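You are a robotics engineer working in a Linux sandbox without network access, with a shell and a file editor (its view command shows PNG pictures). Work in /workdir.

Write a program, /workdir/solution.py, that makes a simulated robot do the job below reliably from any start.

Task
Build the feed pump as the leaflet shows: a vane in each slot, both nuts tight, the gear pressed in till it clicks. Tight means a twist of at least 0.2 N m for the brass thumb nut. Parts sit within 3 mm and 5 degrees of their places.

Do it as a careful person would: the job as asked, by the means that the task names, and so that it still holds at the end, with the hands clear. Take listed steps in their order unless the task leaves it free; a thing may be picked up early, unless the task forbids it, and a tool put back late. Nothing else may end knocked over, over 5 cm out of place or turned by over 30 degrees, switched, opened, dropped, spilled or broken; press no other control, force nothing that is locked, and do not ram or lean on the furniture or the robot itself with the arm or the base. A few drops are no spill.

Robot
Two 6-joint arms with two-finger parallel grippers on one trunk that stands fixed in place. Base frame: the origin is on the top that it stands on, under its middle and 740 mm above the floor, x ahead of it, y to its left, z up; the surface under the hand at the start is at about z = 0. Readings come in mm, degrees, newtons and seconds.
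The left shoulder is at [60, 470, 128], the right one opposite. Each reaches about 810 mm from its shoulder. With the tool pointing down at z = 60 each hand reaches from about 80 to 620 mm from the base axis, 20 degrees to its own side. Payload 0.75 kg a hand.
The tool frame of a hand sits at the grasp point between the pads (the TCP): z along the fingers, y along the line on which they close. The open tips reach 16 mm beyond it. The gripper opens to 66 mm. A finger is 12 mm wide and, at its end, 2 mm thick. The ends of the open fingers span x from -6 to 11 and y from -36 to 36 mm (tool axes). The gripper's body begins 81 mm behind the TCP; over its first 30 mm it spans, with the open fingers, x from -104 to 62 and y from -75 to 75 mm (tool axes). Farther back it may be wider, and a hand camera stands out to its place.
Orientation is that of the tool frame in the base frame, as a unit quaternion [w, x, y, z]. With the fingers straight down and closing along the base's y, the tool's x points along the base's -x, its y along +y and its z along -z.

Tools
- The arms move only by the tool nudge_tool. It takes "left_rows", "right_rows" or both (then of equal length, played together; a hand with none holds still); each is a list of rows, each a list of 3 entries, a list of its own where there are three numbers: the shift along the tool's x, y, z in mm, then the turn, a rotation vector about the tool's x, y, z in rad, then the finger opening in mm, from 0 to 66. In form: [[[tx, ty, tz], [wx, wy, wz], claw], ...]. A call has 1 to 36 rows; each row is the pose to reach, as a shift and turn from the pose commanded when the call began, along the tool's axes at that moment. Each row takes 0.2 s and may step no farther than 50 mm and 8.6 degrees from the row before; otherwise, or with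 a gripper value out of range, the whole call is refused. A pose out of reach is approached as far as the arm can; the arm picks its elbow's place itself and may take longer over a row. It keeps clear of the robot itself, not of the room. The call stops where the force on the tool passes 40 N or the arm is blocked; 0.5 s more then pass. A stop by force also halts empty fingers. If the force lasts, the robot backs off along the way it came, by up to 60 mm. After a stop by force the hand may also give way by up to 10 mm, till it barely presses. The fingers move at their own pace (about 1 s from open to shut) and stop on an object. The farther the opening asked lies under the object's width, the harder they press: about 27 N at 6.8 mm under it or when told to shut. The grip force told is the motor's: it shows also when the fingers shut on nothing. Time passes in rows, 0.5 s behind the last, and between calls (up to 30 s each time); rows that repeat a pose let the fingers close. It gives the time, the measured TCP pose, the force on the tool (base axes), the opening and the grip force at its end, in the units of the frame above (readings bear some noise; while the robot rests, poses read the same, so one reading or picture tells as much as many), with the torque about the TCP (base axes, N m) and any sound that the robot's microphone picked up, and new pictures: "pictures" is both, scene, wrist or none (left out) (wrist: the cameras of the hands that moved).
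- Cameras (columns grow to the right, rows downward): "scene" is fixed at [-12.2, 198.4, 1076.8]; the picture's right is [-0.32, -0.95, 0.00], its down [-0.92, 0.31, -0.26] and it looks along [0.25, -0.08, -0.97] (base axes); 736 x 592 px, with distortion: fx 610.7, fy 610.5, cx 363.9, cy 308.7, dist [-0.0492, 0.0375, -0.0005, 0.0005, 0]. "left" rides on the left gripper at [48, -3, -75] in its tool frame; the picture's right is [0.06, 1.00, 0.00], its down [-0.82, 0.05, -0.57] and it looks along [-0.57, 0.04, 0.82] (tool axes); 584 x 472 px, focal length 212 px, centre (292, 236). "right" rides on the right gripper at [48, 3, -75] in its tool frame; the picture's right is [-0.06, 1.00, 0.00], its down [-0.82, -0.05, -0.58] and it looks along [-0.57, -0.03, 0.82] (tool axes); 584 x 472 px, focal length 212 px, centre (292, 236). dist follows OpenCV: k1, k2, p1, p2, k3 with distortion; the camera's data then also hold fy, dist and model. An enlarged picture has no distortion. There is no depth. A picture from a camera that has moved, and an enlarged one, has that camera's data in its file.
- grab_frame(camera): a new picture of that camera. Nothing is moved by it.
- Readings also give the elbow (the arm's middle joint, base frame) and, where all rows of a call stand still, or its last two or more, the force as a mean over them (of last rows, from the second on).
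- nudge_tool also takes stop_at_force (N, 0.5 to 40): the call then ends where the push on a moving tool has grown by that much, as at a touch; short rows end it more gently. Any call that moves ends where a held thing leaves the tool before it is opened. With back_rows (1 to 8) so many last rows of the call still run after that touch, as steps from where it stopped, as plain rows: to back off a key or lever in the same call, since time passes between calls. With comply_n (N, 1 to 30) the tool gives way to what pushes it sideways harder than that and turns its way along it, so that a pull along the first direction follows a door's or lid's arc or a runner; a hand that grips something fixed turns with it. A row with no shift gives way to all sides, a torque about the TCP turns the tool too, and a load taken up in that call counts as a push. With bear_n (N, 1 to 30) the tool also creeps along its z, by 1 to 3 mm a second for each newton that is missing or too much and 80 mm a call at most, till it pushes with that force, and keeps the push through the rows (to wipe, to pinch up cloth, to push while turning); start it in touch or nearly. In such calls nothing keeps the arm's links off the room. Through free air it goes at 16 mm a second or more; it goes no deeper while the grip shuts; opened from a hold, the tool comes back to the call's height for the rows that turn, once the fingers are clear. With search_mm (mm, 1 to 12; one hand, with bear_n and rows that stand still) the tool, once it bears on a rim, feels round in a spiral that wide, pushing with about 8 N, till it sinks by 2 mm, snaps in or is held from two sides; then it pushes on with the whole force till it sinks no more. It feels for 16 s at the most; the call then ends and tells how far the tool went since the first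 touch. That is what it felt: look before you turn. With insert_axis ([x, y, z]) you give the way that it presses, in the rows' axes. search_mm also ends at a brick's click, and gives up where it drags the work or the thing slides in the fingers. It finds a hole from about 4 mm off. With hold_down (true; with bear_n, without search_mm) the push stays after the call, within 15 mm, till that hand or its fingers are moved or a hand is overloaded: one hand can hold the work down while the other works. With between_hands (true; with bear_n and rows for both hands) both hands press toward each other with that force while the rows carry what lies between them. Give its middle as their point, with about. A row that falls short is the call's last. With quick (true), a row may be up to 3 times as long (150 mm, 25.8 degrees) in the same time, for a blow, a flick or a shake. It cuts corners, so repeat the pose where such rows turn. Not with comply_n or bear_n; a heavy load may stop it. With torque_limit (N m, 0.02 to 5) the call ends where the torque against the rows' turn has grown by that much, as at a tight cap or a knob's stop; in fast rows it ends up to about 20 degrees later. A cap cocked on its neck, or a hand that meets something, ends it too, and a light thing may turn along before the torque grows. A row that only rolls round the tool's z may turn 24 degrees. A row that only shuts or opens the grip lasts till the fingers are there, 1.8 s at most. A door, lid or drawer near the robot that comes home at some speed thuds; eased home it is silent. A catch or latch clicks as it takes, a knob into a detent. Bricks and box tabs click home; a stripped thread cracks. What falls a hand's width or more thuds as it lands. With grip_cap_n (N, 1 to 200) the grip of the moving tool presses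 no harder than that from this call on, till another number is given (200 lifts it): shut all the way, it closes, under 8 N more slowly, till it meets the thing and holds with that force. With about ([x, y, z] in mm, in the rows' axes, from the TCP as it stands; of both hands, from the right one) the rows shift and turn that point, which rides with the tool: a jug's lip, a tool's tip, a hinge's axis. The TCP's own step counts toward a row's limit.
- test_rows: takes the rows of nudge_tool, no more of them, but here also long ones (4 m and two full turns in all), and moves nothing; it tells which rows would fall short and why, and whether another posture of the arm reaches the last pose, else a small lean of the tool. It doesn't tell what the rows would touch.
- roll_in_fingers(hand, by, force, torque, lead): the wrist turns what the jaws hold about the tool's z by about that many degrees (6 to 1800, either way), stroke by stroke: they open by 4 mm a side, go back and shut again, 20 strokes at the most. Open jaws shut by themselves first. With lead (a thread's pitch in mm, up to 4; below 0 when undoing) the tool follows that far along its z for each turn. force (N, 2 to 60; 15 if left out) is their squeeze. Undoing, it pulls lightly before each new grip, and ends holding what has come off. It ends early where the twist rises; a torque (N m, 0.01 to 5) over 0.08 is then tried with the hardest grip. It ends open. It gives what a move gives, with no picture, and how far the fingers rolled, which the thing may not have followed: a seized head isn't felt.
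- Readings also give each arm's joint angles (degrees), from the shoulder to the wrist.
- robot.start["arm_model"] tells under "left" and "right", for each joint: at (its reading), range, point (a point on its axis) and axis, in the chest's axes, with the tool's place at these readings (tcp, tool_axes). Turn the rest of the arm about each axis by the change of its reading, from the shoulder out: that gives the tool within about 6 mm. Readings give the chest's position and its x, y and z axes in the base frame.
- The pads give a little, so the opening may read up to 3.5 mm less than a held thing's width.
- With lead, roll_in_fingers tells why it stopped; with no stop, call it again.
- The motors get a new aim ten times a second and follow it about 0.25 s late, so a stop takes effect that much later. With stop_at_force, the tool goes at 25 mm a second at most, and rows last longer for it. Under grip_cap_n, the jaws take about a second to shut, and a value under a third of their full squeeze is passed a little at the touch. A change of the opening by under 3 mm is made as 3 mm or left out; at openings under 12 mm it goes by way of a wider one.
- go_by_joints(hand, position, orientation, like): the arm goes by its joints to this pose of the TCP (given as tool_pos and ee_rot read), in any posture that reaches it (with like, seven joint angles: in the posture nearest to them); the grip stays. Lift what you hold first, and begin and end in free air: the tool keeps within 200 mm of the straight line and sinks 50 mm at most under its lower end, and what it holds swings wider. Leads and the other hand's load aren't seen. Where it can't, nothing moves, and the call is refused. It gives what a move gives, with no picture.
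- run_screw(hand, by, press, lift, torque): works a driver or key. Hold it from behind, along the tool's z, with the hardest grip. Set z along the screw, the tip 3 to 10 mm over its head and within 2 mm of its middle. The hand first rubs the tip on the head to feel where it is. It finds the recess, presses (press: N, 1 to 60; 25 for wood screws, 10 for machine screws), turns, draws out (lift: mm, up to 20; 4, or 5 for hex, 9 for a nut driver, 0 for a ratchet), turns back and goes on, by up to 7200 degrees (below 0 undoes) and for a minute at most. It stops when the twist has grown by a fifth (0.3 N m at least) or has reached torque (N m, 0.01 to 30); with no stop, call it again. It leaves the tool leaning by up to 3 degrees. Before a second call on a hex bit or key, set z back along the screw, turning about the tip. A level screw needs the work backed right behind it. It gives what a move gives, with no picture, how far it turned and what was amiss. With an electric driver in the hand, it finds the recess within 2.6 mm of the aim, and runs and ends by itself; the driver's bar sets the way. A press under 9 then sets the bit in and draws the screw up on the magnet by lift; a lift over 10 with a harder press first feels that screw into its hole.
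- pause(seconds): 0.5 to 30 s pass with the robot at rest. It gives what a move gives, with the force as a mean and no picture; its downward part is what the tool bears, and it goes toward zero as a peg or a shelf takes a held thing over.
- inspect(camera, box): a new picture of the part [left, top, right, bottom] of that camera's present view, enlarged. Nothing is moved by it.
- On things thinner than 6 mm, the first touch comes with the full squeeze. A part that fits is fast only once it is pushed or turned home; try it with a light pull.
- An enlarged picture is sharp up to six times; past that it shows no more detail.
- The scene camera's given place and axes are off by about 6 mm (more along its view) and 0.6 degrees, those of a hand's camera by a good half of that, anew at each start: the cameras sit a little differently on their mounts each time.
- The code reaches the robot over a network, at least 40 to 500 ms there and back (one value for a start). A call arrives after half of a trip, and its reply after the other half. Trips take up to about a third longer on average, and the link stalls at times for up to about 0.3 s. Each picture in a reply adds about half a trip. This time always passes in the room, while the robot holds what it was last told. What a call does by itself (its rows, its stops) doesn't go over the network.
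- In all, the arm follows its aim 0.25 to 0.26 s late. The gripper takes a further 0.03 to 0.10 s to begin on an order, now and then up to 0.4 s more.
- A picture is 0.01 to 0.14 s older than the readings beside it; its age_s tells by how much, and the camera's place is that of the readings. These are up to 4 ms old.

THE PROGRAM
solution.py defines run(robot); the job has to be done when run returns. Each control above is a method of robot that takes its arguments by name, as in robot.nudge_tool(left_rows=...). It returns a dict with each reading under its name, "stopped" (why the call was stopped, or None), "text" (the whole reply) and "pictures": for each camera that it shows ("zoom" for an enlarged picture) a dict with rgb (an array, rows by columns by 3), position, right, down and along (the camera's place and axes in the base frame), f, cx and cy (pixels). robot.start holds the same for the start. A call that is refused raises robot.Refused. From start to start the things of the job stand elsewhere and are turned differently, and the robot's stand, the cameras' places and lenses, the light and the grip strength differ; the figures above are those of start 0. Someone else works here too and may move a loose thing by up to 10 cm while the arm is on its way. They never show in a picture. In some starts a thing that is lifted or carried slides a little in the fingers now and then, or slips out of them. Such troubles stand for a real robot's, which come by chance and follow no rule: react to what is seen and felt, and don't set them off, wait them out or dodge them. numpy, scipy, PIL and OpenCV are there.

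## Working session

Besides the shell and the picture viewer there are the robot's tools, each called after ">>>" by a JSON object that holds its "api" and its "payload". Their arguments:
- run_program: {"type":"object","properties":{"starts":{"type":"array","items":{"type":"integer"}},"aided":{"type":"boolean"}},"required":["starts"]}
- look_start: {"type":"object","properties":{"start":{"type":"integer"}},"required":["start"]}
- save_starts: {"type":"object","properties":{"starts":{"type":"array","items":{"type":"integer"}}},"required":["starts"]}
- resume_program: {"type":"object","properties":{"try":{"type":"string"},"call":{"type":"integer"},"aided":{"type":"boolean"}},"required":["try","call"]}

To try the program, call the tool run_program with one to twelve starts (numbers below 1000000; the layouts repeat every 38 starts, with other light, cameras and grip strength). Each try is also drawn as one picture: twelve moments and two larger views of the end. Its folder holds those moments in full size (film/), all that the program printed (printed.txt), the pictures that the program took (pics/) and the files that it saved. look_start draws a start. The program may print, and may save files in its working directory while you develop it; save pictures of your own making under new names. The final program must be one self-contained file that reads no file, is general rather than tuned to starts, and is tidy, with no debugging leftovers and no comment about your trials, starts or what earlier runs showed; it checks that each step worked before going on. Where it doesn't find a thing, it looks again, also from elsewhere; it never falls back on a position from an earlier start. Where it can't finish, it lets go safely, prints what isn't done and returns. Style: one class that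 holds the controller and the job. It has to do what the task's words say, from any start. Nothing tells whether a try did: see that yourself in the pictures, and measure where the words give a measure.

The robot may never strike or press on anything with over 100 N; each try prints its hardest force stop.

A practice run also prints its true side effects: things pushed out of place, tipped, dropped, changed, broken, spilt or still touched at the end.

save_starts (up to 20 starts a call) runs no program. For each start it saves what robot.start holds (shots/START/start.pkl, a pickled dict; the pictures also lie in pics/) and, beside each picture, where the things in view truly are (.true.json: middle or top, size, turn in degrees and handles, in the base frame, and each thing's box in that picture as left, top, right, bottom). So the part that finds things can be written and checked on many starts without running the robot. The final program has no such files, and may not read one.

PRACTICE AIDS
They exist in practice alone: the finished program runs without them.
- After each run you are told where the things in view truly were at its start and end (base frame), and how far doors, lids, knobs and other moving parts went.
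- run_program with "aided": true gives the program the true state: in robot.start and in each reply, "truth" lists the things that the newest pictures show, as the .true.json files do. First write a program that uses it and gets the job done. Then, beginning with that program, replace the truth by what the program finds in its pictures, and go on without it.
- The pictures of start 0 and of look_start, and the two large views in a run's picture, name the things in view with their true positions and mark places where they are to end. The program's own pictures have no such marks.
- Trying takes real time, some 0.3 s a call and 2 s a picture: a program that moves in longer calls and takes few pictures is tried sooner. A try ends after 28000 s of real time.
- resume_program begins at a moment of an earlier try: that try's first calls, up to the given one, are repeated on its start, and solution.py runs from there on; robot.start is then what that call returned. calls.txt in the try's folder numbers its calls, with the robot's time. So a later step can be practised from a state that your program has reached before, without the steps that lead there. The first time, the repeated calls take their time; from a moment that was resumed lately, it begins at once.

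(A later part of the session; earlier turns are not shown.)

```bash
cd /workdir && cat src/a_geometry.py src/b_vision.py
```

```text
"""Builds the feed pump. Lengths are in mm, angles in rad, poses are 4 x 4 matrices."""
from collections import Counter
from itertools import combinations
from types import SimpleNamespace as Record

import cv2
import numpy as np

DEG = np.pi / 180
HANDS = ('left', 'right')
JOINTS = [0, 1, 3, 4, 5, 6]


# ---------------------------------------------------------------- poses

def rotation(vector):
    return cv2.Rodrigues(np.asarray(vector, float))[0]


def rotation_vector(R):
    return cv2.Rodrigues(np.ascontiguousarray(R))[0].ravel()


def pose(position=(0, 0, 0), R=np.eye(3)):
    T = np.eye(4)
    T[:3, :3], T[:3, 3] = R, position
    return T


def upright(x=0, y=0, z=0, yaw=0):
    return pose((x, y, z), rotation((0, 0, yaw)))


def inverse(T):
    return pose(-T[:3, :3].T @ T[:3, 3], T[:3, :3].T)


def carry(T, points):
    return np.asarray(points, float) @ T[:3, :3].T + T[:3, 3]


def difference(A, B):
    """The shift and the turn, in base axes, that lead from pose A to pose B."""
    return np.r_[B[:3, 3] - A[:3, 3], rotation_vector(B[:3, :3] @ A[:3, :3].T)]


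def displaced(T, step):
    return pose(T[:3, 3] + step[:3], rotation(step[3:]) @ T[:3, :3])


def raised(T, height):
    return upright(z=height) @ T


def backed_off(T, height):
    """A pose of the hand higher up on its way out: straight up or, beside the robot's mast, along the fingers."""
    return pose(height * T[:3, 2] / T[2, 2]) @ T if np.hypot(*T[:2, 3]) < 110 else raised(T, height)


def heading(T):
    return np.arctan2(T[1, 0], T[0, 0])


def wrapped(angle, period=2 * np.pi):
    return (angle + period / 2) % period - period / 2


def lever(arm):
    """Maps a shift and turn of one point to those of a point that lies `arm` further on."""
    L = np.eye(6)
    L[:3, 3:] = np.cross(np.eye(3), arm).T
    return L


def from_quaternion(quaternion):
    w, v = quaternion[0], np.array(quaternion[1:], float)
    size = np.linalg.norm(v)
    return rotation(v / max(size, 1e-9) * 2 * np.arctan2(size, w))


def to_quaternion(R):
    v = rotation_vector(R)
    angle = np.linalg.norm(v)
    return [float(c) for c in np.r_[np.cos(angle / 2), v / max(angle, 1e-9) * np.sin(angle / 2)]]


def tool_down(position, yaw, lean=0):
    """Fingers down and the camera's side toward `yaw`; a positive lean lowers that side."""
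    return pose(position, rotation((0, 0, yaw)) @ rotation((0, lean, 0)) @ np.diag([1., -1, -1]))


# ---------------------------------------------------------------- shapes of the parts

def line(a, b, step=1.5):
    """Edge samples as rows of point and direction."""
    a, b = np.array(a, float), np.array(b, float)
    length = np.linalg.norm(b - a)
    along = np.linspace(.6, length - .6, max(2, int(length / step)))[:, None]
    return np.c_[a + along * (b - a) / length, np.tile((b - a) / length, (len(along), 1))]


def ring(x, y, z, radius, step=1.):
    a = np.linspace(0, 2 * np.pi, max(12, int(2 * np.pi * radius / step)), endpoint=False)
    return np.c_[x + radius * np.cos(a), y + radius * np.sin(a), 0 * a + z, -np.sin(a), np.cos(a), 0 * a]


def loop(corners, z, step=1.5):
    return np.vstack([line([*a, z], [*b, z], step) for a, b in zip(corners, np.roll(corners, -1, 0))])


def oblong(a, b, chamfer=0):
    quarter = [(a, b - chamfer), (a - chamfer, b)] if chamfer else [(a, b)]
    half = quarter + [(-x, y) for x, y in quarter[::-1]]
    return np.array(half + [(-x, -y) for x, y in half], float)


def disc(x, y, radius):
    return ring(x, y, 0, radius, radius / 3.2)[:, :2]


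def prism(corners, low, high):
    """A convex solid: its corners, and its faces as rows of outward normal and offset."""
    side = np.roll(corners, -1, 0) - corners
    n = np.c_[side[:, 1], -side[:, 0]] / np.linalg.norm(side, axis=1)[:, None]
    faces = np.vstack([np.c_[n, 0 * n[:, 0], (n * corners).sum(1)], [0, 0, 1, high], [0, 0, -1, -low]])
    return Record(faces=faces, corners=np.array([(*c, z) for c in corners for z in (low, high)]))


def shape(top, edges, solids, rods=(), holes=(), period=2 * np.pi):
    """`rods` are upright cylinders (x, y, radius, low, high), `holes` run right through at (x, radius)."""
    edges = np.vstack(edges)
    corners = np.vstack([s.corners for s in solids] or [edges[:, :3]])
    return Record(top=top, edges=edges, solids=[s.faces for s in solids], corners=corners, rods=rods, holes=holes,
                  period=period, size=np.linalg.norm(edges[:, :2], axis=1).max(), rest=np.eye(4))


def bore(x, top, radius, chamfer=.8, step=1.):
    return np.vstack([ring(x, 0, top, radius + chamfer, step), ring(x, 0, top - chamfer, radius, step)])


def plate_shape(top, centre_hole, marks=(), period=2 * np.pi):
    outline, holes = oblong(48, 28, 9), [(-STUD_X, 4.45), (STUD_X, 4.45), centre_hole]
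    edges = [loop(outline, top), loop(outline, 0), *marks] + [bore(x, top, r, step=.8 + r / 20) for x, r in holes]
    return shape(top, edges, [prism(outline, 0, top - .8)], holes=holes, period=period)


def block_shape():
    outline, studs = oblong(62, 36, 7), [(x, 0, 4, 63, 80) for x in (-STUD_X, STUD_X)]
    edges = [loop(outline, 31, 2), loop(outline, 0, 2), ring(BORE_X, 0, 31, 7.5)]
    edges += [ring(x, 0, z, radius, .6) for x in (-STUD_X, STUD_X) for z, radius in ((STUD_TOP, 2.8), (80.8, 4))]
    solids = [prism(outline, 0, 31)] + [prism(disc(x, 0, 4), 31, 80.8) for x in (-STUD_X, STUD_X)]
    return shape(31, edges, solids + [prism(oblong(82, 8), 7, 23)], studs)


def rotor_shape():
    rim = ring(0, 0, 39, 20.7)
    edges = [bore(0, 39, 5.3, .9), rim[np.abs(rim[:, :2]).min(1) > 4]]
    slot = [(20.5, 3.27, 39), (8.05, 3.27, 39), (8.05, -3.27, 39), (20.5, -3.27, 39)]
    for quarter in range(4):
        corners = carry(upright(yaw=quarter * np.pi / 2), slot)
        edges += [line(a, b, 1) for a, b in zip(corners, corners[1:])]
    solids = [prism(disc(0, 0, 21), 20, 38), prism(disc(0, 0, 7), 0, 20)]
    return shape(39, edges, solids, [(0, 0, 21, 21, 38), (0, 0, 7, 1, 19)], period=np.pi / 2)


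def box_shape(a, b, top, step=1.5):
    outline = oblong(a, b)
    edges = [loop(outline, top, step), loop(outline, 0, step)] + [line([*c, 0], [*c, top], step) for c in outline]
    return shape(top, edges, [prism(outline, 0, top)], period=np.pi)


def turned_shape(steps, rings):
    """A round part seen from any side: `steps` are (radius, low, high), `rings` are (height, radius)."""
    rings = rings + [(z, radius - .2) for radius, *ends in steps for z in ends]
    solids = [prism(disc(0, 0, radius - .3), low, high) for radius, low, high in steps]
    return shape(steps[-1][2], [ring(0, 0, *r) for r in rings], solids, [(0, 0, *step) for step in steps])


def fallen(form, tilt, roll=0, period=2 * np.pi):
    """The shape as it rests when it is rolled about its own axis and tipped over."""
    turn = pose(R=rotation((0, tilt * DEG, 0)) @ rotation((0, 0, roll * DEG)))
    points = carry(turn, form.edges[:, :3])
    low, high = points.min(0), points.max(0)
    rest = pose(np.r_[-(low + high)[:2] / 2, -low[2]]) @ turn
    points = carry(rest, form.edges[:, :3])
    return Record(**dict(vars(form), rest=rest, period=period, top=np.percentile(points[:, 2], 60) if period else
                         points[np.hypot(*points[:, :2].T) > form.size - 1, 2].max(),
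                         size=np.linalg.norm(points[:, :2], axis=1).max()))


STUD_X, STUD_TOP, BORE_X, REST_TOP = 37, 82, -3, 12
SHAPES = {
    'block': block_shape(),
    'plate': plate_shape(5, (BORE_X, 7.4), [ring(BORE_X, y, 5, 1.8) for y in (-17, 17)]),
    'liner': plate_shape(20, (0, 24.8), period=np.pi),
    'cover': plate_shape(10, (BORE_X, 5.6)),
    'rotor': rotor_shape(),
    'vane': box_shape(5.85, 2.35, 18.9, .7),
    'nut': shape(15, [ring(0, 0, 15, 12.25), bore(0, 15, 3.95, 1, .7)],
                 [prism(disc(0, 0, 13), 5, 14), prism(disc(0, 0, 8), 0, 5)], period=0),
    'gear': shape(41, [ring(0, 0, 41, 16.9), ring(0, 0, 41, 11.8)],
                  [prism(disc(0, 0, 17.5), 30, 41), prism(disc(0, 0, 4.8), 0, 30)], period=0),
}
ROUND = {
    'rotor': (turned_shape([(7, 0, 20), (21, 20, 39)], [(39, 5.8)]), 55),
    'gear': (turned_shape([(4.8, 0, 30), (17.2, 30, 41)], [(41, 11.8)]), 67.4),
    'nut': (turned_shape([(8, 0, 5), (12.7, 5, 15)], [(0, 4.4), (15, 4.4)]), 46),
}
FALLEN = {kind: [fallen(form, slant), fallen(form, 90), fallen(form, 180, period=0)]
          for kind, (form, slant) in ROUND.items()}
FALLEN['vane'] = [fallen(SHAPES['vane'], 90, roll, np.pi) for roll in (0, 90)]

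# A part's weight. How it is held: the height of the fingertips on it, their shift along the tool's x, the tool's
# headings. How it goes in: its foot's height on the block, the heights above that at which it enters and at which
# it comes to rest, the height of what is under the fingertips, the headings that suit, and how far to let go.
BOTH_WAYS, QUARTERS, ALL_ROUND = (np.arange(0, 360, step) * DEG for step in (180, 90, 30))
HANDLING = {kind: Record(**dict(zip(('weight', 'tips', 'shift', 'grips', 'seat', 'entry', 'landing', 'floor',
                                     'headings', 'release'), values))) for kind, values in {
    'plate': (2, -2, -3, BOTH_WAYS, 32, 50, 0, 33, [0], 10),
    'liner': (4.5, 7, -3, BOTH_WAYS, 37, 45, 0, 32, BOTH_WAYS, 10),
    'rotor': (2, 29, 0, QUARTERS + 45 * DEG, 17, 20, 0, 57, QUARTERS, 6),
    'vane': (0, 11.5, 0, BOTH_WAYS, 37, 19, 0, 57, BOTH_WAYS, 4),
    'cover': (1.3, 1.8, -3, BOTH_WAYS, 57, 25, 0, 32, [0], 10),
    'nut': (.4, 4, 2.5, ALL_ROUND, 67, 15, 7.3, 67, ALL_ROUND, 10),
    'gear': (.7, 31, 0, ALL_ROUND, 42.5, 24.5, 1, 67, ALL_ROUND, 8),
}.items()}
MIDDLES = {'rotor': 30, 'vane': 9.45, 'nut': 10.5, 'gear': 35.5}
SLOT_RADIUS, SLOT_PLAY = 14.8, 1.4
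LOOKALIKES = [('block',), ('vane',), ('plate', 'liner', 'cover'), ('rotor', 'nut', 'gear')]
KIT = ['block', 'plate', 'liner', 'rotor', 'vane', 'vane', 'vane', 'vane', 'cover', 'nut', 'nut', 'gear']


def flanks(rods, eye):
    """The outlines of upright cylinders as seen from `eye`."""
    edges = []
    for x, y, radius, low, high in rods:
        away = eye[:2] - (x, y)
        distance = np.linalg.norm(away)
        for side in (-1, 1) if distance > 1.5 * radius else ():
            a = np.arctan2(away[1], away[0]) + side * np.arccos(radius / distance)
            foot = (x + radius * np.cos(a), y + radius * np.sin(a))
            edges.append(line([*foot, low], [*foot, high]))
    return edges


def concealed(points, eye, form, margin=0.):
    """Which points the shape, widened by `margin`, hides from `eye`; all in the shape's frame."""
    behind, rays = np.zeros(len(points), bool), eye - points
    for faces in form.solids:
        room = faces[:, 3] + margin * (faces[:, 2] == 0) - .02 - points @ faces[:, :3].T
        rate = rays @ faces[:, :3].T
        hit = room / np.where(np.abs(rate) < 1e-9, 1e-9, rate)
        behind |= np.where(rate < 0, hit, 0).max(1) < np.where(rate >= 0, hit, 1).min(1)
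    for x, radius in form.holes:
        mouths = [points + rays * np.maximum((z - points[:, 2:]) / (rays[:, 2:] + 1e-9), 0) for z in (0, form.top - .8)]
        behind &= np.max([np.hypot(m[:, 0] - x, m[:, 1]) for m in mouths], axis=0) > radius - .1 - margin / 2
    return behind


def central(points):
    """Which points of a shape lie inside the outline that the plates share."""
    return np.hypot(points[:, 0], points[:, 1]) < 26.5


def surroundings(form, T, margin, chosen=slice(None)):
    """Points that enclose a shape, or the chosen part of it, at pose T with a margin."""
    points = carry(T, form.edges[chosen, :3])
    return np.vstack([points + (x, y, 0) for x, y in disc(0, 0, margin)])


def gap_to(form, T, points):
    """How far the points are outside a shape at pose T; below zero inside."""
    local = carry(inverse(T), points)
    return np.min([(local @ faces[:, :3].T - faces[:, 3]).max(-1) for faces in form.solids], axis=0)


def visible_edges(form, T, eye):
    """The edge samples, in the shape's frame, that face `eye` when the shape has pose T."""
    eye = carry(inverse(T), eye)
    edges = np.vstack([form.edges] + flanks(form.rods, eye))
    return edges[~concealed(edges[:, :3], eye, form)]


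def finger_corners(opening, side):
    """One finger's outline for its camera: outer edge, tip, inner edge (tool frame)."""
    corners = np.array([(12.5, 10.9, -4.6), (8.4, 1.8, 15.9), (8.4, 0, 15.9), (-1.5, 0, 16), (-16.3, 4.1, -24.6)])
    return (corners + (0, opening / 2, 0)) * (1, side, 1)


def hand_points(opening):
    """Points on the outside of the hand (tool frame), each with the room that it should have."""
    fingers = [(x, side * (opening / 2 + y), 16 - h, 2.5 + h / 20) for side in (-1, 1)
               for h in (0, 5, 10, 15, 20, 26, 33, 42, 56, 72)
               for x, y in ((8.4 + .2 * h, 2 + .44 * h), (-.1 * h, 2 + .44 * h), (-1.5 - .37 * h, .1 * h), (8.4, 0))]
    outline = [(x, y) for x in (-104, -65, 62) for y in (-22, 0, 22)]
    outline += [(x, y) for x in (-35, 0, 35) for y in (-75, -48, 48, 75)]
    body = [(x, y, z, 15) for x, y in outline for z in (-81, -111)] + [(58, y, -68, 12) for y in (-22, 22)]
    wrist = [(x, y, z, 15) for x, y in disc(0, 0, 45)[::2] for z in (-150, -200)]
    return np.array(fingers + body + wrist)


# ---------------------------------------------------------------- pictures

def make_view(picture, camera):
    """A picture with the camera's pose and the masks that the fits need."""
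    rgb = np.asarray(picture['rgb'])
    tone = cv2.GaussianBlur(np.sqrt(rgb.astype(np.float32) + 8), (0, 0), .9)
    tone = 1.5 * tone - .75 * tone.mean(2, keepdims=True)
    return Record(rgb=rgb, tone=tone, camera=camera, f=picture['f'], free=np.ones(rgb.shape[:2], np.uint8),
                  centre=np.array([picture['cx'], picture['cy']]) - .5, occluders=[])


def project(view, points):
    """Pixels and depths of points given in the base frame."""
    local = carry(inverse(view.camera), points)
    depth = np.maximum(local[..., 2], 1)
    return view.f * local[..., :2] / depth[..., None] + view.centre, depth


def sample(image, pixels):
    pixels = np.asarray(pixels, np.float32)
    return cv2.remap(image, pixels[..., 0], pixels[..., 1], cv2.INTER_LINEAR)


def in_sight(view, points):
    pixels, depth = project(view, points)
    inside = ((pixels > 5) & (pixels < np.array(view.free.shape[::-1]) - 6)).all(1) & (depth > 10)
    inside &= view.free[tuple(np.where(inside, np.rint(pixels).T, 0).astype(int)[::-1])] > 0
    for T, form in view.occluders:
        back = inverse(T)
        inside &= ~concealed(carry(back, points), carry(back, view.camera[:3, 3]), form, .8)
    return inside


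def edge_peaks(view, pixels, normals, reach):
    """Offsets and strengths of the edges that cross each sample's normal."""
    steps = np.arange(-int(reach) - 2, int(reach) + 3.)
    tangents = normals[:, ::-1] * (-1, 1)
    across = pixels[:, None] + steps[:, None] * normals[:, None]
    profile = sum(sample(view.tone, across + shift * tangents[:, None]) for shift in (-3, -1.5, 0, 1.5, 3)) / 5
    slope = np.linalg.norm(profile[:, 2:] - profile[:, :-2], axis=2) / 2
    before, here, after = slope[:, :-2], slope[:, 1:-1], slope[:, 2:]
    peak = (here > before) & (here >= after) & (here > np.clip(2.5 * np.median(slope), .03, .12))
    offsets = steps[2:-2] + np.where(peak, .5 * (before - after) / np.minimum(before - 2 * here + after, -1e-9), 0)
    return offsets, np.where(peak, np.sqrt(np.minimum(here, .3)), 0)


def fit_shape(view, form, start, spread, reaches, nudge=np.zeros(6)):
    """Pulls a shape's edges onto those of the picture, searching `reaches` mm to each side.

    `spread` is the covariance of the start pose. The score is the share of edges that were found, `core` the
    same for the central ones.
    """
    T, prior = displaced(start, nudge), np.linalg.inv(spread)
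    for reach in reaches:
        edges = visible_edges(form, T, view.camera[:3, 3])
        wanted = len(edges)
        edges = edges[in_sight(view, carry(T, edges[:, :3]))]
        if len(edges) < 12:
            return Record(pose=start, spread=spread, score=0, seen=0, core=0)
        points = edges[:, :3]
        pixels, depth = project(view, carry(T, points))
        tangents = project(view, carry(T, points + .1 * edges[:, 3:]))[0] - pixels
        normals = tangents[:, ::-1] * (-1, 1) / (np.linalg.norm(tangents, axis=1)[:, None] + 1e-9)
        scale = view.f / np.median(depth)
        reach = max(3, reach * scale)
        offsets, strengths = edge_peaks(view, pixels, normals, reach)
        for turn in range(8):
            placed = carry(T, points)
            now, depth = project(view, placed)
            gaps = offsets - ((now - pixels) * normals).sum(1)[:, None]
            width = max(.8, .15 * scale, .6 * reach * .75 ** turn)
            votes = strengths * np.exp(-.5 * (gaps / width) ** 2)
            gap, vote = gaps[np.arange(len(gaps)), votes.argmax(1)], votes.max(1)
            pull = np.c_[view.f * normals, -((now - view.centre) * normals).sum(1)] / depth[:, None]
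            pull = pull @ view.camera[:3, :3].T
            slopes = np.c_[pull, np.cross(placed - T[:3, 3], pull)]
            weighted = slopes.T * vote / (vote + .1) / (2 * width) ** 2
            information = weighted @ slopes + prior
            T = displaced(T, np.linalg.solve(information, weighted @ gap + prior @ difference(T, start)))
    found = np.exp(-.5 * (gap / width) ** 2) * vote / (vote + .03)
    return Record(pose=T, spread=np.linalg.inv(information), score=found.mean(), seen=len(points) / wanted,
                  core=found @ central(points) / max(1, central(points).sum()), pixels=now, found=found)


def best_fit(view, form, starts, spread, reaches):
    """The best of several fits: from each start, then from poses scattered round the leader."""
    def merit(fit):
        return fit.score * fit.seen ** .5
    best = max((fit_shape(view, form, start, spread, reaches) for start in starts), key=merit)
    if best.score > .3:
        for step in np.random.default_rng(0).multivariate_normal(np.zeros(6), 25 * best.spread, 4):
            best = max(best, fit_shape(view, form, best.pose, spread, (1, .6), step), key=merit)
    if not form.period:
        best.pose = best.pose @ upright(yaw=heading(inverse(best.pose) @ starts[0]))
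    return best


def level_grid(centre, half, z, cell):
    """Points of a level plane; rows run along y, columns along x."""
    xs, ys = (centre[i] + np.arange(-half[i], half[i] + cell / 2, cell) for i in (0, 1))
    return np.dstack(np.meshgrid(xs, ys) + (np.full((len(ys), len(xs)), float(z)),))


def lay_flat(view, image, grid):
    """An image of this view at the points of a grid."""
    pixels, depth = project(view, grid)
    pixels[depth <= 1] = -9
    return sample(image, pixels)


def cast(view, pixels, z):
    """Where the rays through these pixels meet the level plane at height z."""
    rays = np.c_[(np.reshape(pixels, (-1, 2)) - view.centre) / view.f, np.ones(np.size(pixels) // 2)]
    rays = rays @ view.camera[:3, :3].T
    return view.camera[:3, 3] + rays * (z - view.camera[2, 3]) / np.minimum(rays[:, 2:], -.2)


def edge_maps(view, grid, cell, directions=12):
    """For each direction of an edge's normal, how clearly such an edge lies at each cell of a level grid."""
    valid = lay_flat(view, view.free, grid) > 0
    if view.occluders:
        valid[valid] = in_sight(view, grid[valid])
    shrink = cell * view.f / np.median(project(view, grid[valid])[1]) if valid.any() else 1
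    tone = lay_flat(view, cv2.GaussianBlur(view.tone, (0, 0), .35 * shrink) if shrink > 2.5 else view.tone, grid)
    valid = cv2.erode(valid.astype(np.uint8), np.ones((5, 5), np.uint8)) > 0
    gx, gy = (cv2.Sobel(tone, cv2.CV_32F, *order, scale=1 / 8) for order in ((1, 0), (0, 1)))
    xx, xy, yy = (gx * gx).sum(2), (gx * gy).sum(2), (gy * gy).sum(2)
    slopes = [np.sqrt(np.abs(xx * np.cos(a) ** 2 + xy * np.sin(2 * a) + yy * np.sin(a) ** 2)).astype(np.float32)
              for a in np.arange(directions) * np.pi / directions]
    maps = []
    for k, slope in enumerate(slopes):
        clear = np.maximum(slope - 1.5 * slopes[k - directions // 2], 0) / (slope + .25) * valid
        maps.append(cv2.GaussianBlur(cv2.dilate(clear, np.ones((2, 2), np.uint8), anchor=(0, 0)), (0, 0), .7))
    return maps


def match_shape(view, form, centre, half, yaws, cell, count, allowed=None):
    """The likeliest poses, with their scores, of a shape that rests within `half` of `centre`.

    Edges far from the height of its top shift by perspective, so a wide search leaves them out.
    """
    eye, level = view.camera[:3, 3], centre[2] + form.top
    rim = int(1.5 * form.size / cell) + 6
    grid = level_grid(centre, np.add(half, rim * cell), level, cell)
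    maps, grid = edge_maps(view, grid, cell), grid[rim:-rim, rim:-rim]
    rows, columns = grid.shape[:2]
    best, best_yaw = np.zeros((2, rows, columns), np.float32)
    for yaw in yaws:
        T = upright(*centre, yaw) @ form.rest
        edges = visible_edges(form, T, eye)
        edges = edges[np.abs(carry(T, edges[:, :3])[:, 2] - level) < .8 + .7 * cell * (eye[2] - level) / max(half)]
        edges = edges[::1 + len(edges) // 100]
        here, ahead = (cast(view, project(view, carry(T, edges[:, :3] + step * edges[:, 3:]))[0], level)[:, :2]
                       for step in (0, .1))
        cells = np.clip(np.floor((here - centre[:2]) / cell).astype(int) + rim, 0, 2 * rim)
        normals = np.arctan2(*(ahead - here).T[::-1]) + np.pi / 2
        total = np.zeros_like(best)
        for (u, v), k in zip(cells, np.rint(normals / np.pi * len(maps)).astype(int) % len(maps)):
            total += maps[k][v:v + rows, u:u + columns]
        total /= max(len(edges), 12)
        best_yaw[total > best] = yaw
        best = np.maximum(best, total)
    if allowed is not None:
        best *= lay_flat(view, allowed, grid) > 0
    matches = []
    for _ in range(count):
        v, u = np.unravel_index(best.argmax(), best.shape)
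        matches.append((best[v, u], upright(*grid[v, u, :2], centre[2], best_yaw[v, u]) @ form.rest))
        cv2.circle(best, (int(u), int(v)), max(2, int(form.size / cell / 2)), 0, -1)
    return matches


def all_yaws(form, cell):
    return np.linspace(0, form.period, 1 + int(form.period * form.size / cell / 2.5), endpoint=False)


def silhouette(view, form, T, margin=0.):
    pixels, depth = project(view, carry(T, form.corners))
    mask, hull = np.zeros_like(view.free), cv2.convexHull(np.rint(np.clip(pixels, -9999, 9999)).astype(np.int32))
    cv2.fillPoly(mask, [hull], 1)
    cv2.polylines(mask, [hull], True, 1, int(np.clip(2 * margin * view.f / depth.mean(), 1, 200)))
    return mask > 0


def tint_at(view, points):
    """The median tint at those of the points that are in sight."""
    points = points[in_sight(view, points)]
    return np.median(sample(view.tint, project(view, points[None])[0])[0], axis=0) if len(points) else np.zeros(3)


def colours(view):
    """Brightness, red over green and green over blue, all as logarithms."""
    red, green, blue = cv2.split(np.log(cv2.GaussianBlur(view.rgb.astype(np.float32), (0, 0), 1.1) + 6))
    return np.dstack([green, red - green, green - blue])


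def red_parts(view):
    """Where the view shows the red of the vanes, which bronze, brass and the table do not reach."""
    return colours(view) @ (0, 1, -.5) > .17


def read_table(view):
    """Marks where the view shows bare table and gives each pixel's tint against the table's."""
    colour = colours(view)
    gx, gy = (cv2.Sobel(colour, cv2.CV_32F, *order, scale=1 / 8) * (1, 2, 1) for order in ((1, 0), (0, 1)))
    slope = np.sqrt((gx ** 2 + gy ** 2).sum(2))
    smooth = (slope < .016 + 2.2 * np.median(slope)) & (view.free > 0)
    smooth = cv2.morphologyEx(smooth.astype(np.uint8), cv2.MORPH_OPEN, np.ones((4, 4), np.uint8))
    count, labels, sizes, _ = cv2.connectedComponentsWithStats(smooth, connectivity=4)
    patches = [(k, np.median(colour[labels == k], axis=0)) for k in 1 + np.argsort(-sizes[1:, 4]) if sizes[k, 4] > 150]
    brown = [(k, c) for k, c in patches if .03 < c[1] < .5 and -.05 < c[2] < .15 + 1.5 * c[1] and c[0] > 3.8]
    view.bare, view.tint = np.zeros(smooth.shape, bool), np.zeros_like(colour)
    if not brown:
        return
    seed = (labels == brown[0][0]).astype(np.float32)
    small = cv2.resize(np.dstack([colour * seed[..., None], seed]), None, fx=1 / 8, fy=1 / 8,
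                       interpolation=cv2.INTER_AREA)
    small = cv2.GaussianBlur(small, (0, 0), 3) + .02 * cv2.GaussianBlur(small, (0, 0), 12)
    small = small + 1e-4 * np.r_[brown[0][1], 1].astype(np.float32)
    view.tint = colour - cv2.resize(small[..., :3] / small[..., 3:], smooth.shape[::-1])
    like_table = (np.abs(view.tint[..., 1:]).max(2) < .13) & (np.abs(view.tint[..., 0] + .15) < .5)
    chosen = [k for k, _ in brown if like_table[labels == k].mean() > .7]
    view.bare = np.isin(labels, chosen) & like_table


def red_overlap(view, form, T):
    """How well the shape's silhouette and the red patch that it touches cover each other, from 0 to 1."""
    inside, near = silhouette(view, form, T), silhouette(view, form, T, 12) & (view.free > 0)
    red = near & red_parts(view)
    labels = cv2.connectedComponents(red.astype(np.uint8))[1]
    red &= np.isin(labels, labels[inside])
    return (red & inside).sum() / max(1, (red | inside & near).sum())


def blobs(mask, smallest):
    """The pixels of each patch of a mask, as rows of column and row."""
    count, labels, sizes, _ = cv2.connectedComponentsWithStats(mask.astype(np.uint8))
    return [np.argwhere(labels == k)[:, ::-1] for k in range(1, count) if sizes[k, 4] >= smallest]


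def proposals(view, kind, form, z, clutter):
    """Likely poses of a shape in the clutter of a view."""
    height = view.camera[2, 3]
    if kind == 'vane':
        red = clutter & (view.tint[..., 1] > .17) & (view.tint[..., 2] > -.15)
        spots = [cast(view, blob, z + form.top / 2) for blob in blobs(red, 25)]
        windows = [(spot.mean(0), (5, 5), height / 700, 1) for spot in spots if np.ptp(spot, axis=0).max() < 40]
    elif form is SHAPES[kind]:
        spot = cast(view, np.argwhere(clutter[::4, ::4])[:, ::-1] * 4, z + form.top)
        windows = [((spot.min(0) + spot.max(0)) / 2, np.ptp(spot, axis=0)[:2] / 2 + 5, .7 + form.size / 40, 4)]
    else:
        depth = cv2.distanceTransform((~view.bare).astype(np.uint8), cv2.DIST_L2, 3) * height / view.f
        spot = cast(view, np.argwhere((clutter & (depth > 4) & (depth < 30))[::3, ::3])[:, ::-1] * 3, z + form.top)
        windows = []
        while len(spot):
            near = np.abs(spot - spot[np.abs(spot - spot[0]).max(1) < 40].mean(0)).max(1) < 40
            windows.append((spot[near].mean(0), np.ptp(spot[near], axis=0)[:2] / 2 + 6, .4 + form.size / 30, 1))
            spot = spot[~near]
    allowed = cv2.dilate(clutter.astype(np.uint8), np.ones((61, 61), np.uint8))
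    matches = [match for centre, half, cell, count in windows for match in
               match_shape(view, form, np.r_[centre[:2], z], half, all_yaws(form, cell), cell, count, allowed)]
    return [T for score, T in sorted(matches, key=lambda match: -match[0])[:6] if score > .13]


def telling(fit):
    """Ranks fits of different shapes; a small shape finds its edges more easily by chance."""
    return fit.score * (fit.form.size * fit.seen) ** .25


def distance_map(mask):
    """The distance of each cell of the table's map from the marked ones; below zero among them."""
    outside, inside = (cv2.distanceTransform(m.astype(np.uint8), cv2.DIST_L2, 5) for m in (~mask, mask))
    return MAP_CELL * np.clip(outside - inside, -999, 999)


def turned_round(T):
    return T @ upright(yaw=np.pi)


def recognise(view, kind, form, start, spread):
    """A fit of a shape near a proposal, if its edges, colour and surroundings bear it out."""
    around = silhouette(view, form, start, 11) & ~silhouette(view, form, start, 6) & (view.free > 0)
    if not around.any() or view.bare[around].mean() < .35:
        return None
    if kind == 'block':
        fitting = np.array([(x, 0, 22) for x in range(72, 82)])
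        if tint_at(view, carry(start, np.c_[oblong(52, 32, 12), np.full(8, 31)]))[1] > -.3:
            return None
        if tint_at(view, carry(start, fitting))[1] < tint_at(view, carry(turned_round(start), fitting))[1]:
            start = turned_round(start)
    fit = best_fit(view, form, [start], spread, (2, 1) if kind == 'vane' else (5, 2.5, 1.2))
    if fit.score < .42 or fit.seen < .6:
        return None
    fit.kind, fit.form, fit.around = kind, form, view.bare[around].mean()
    return fit
```

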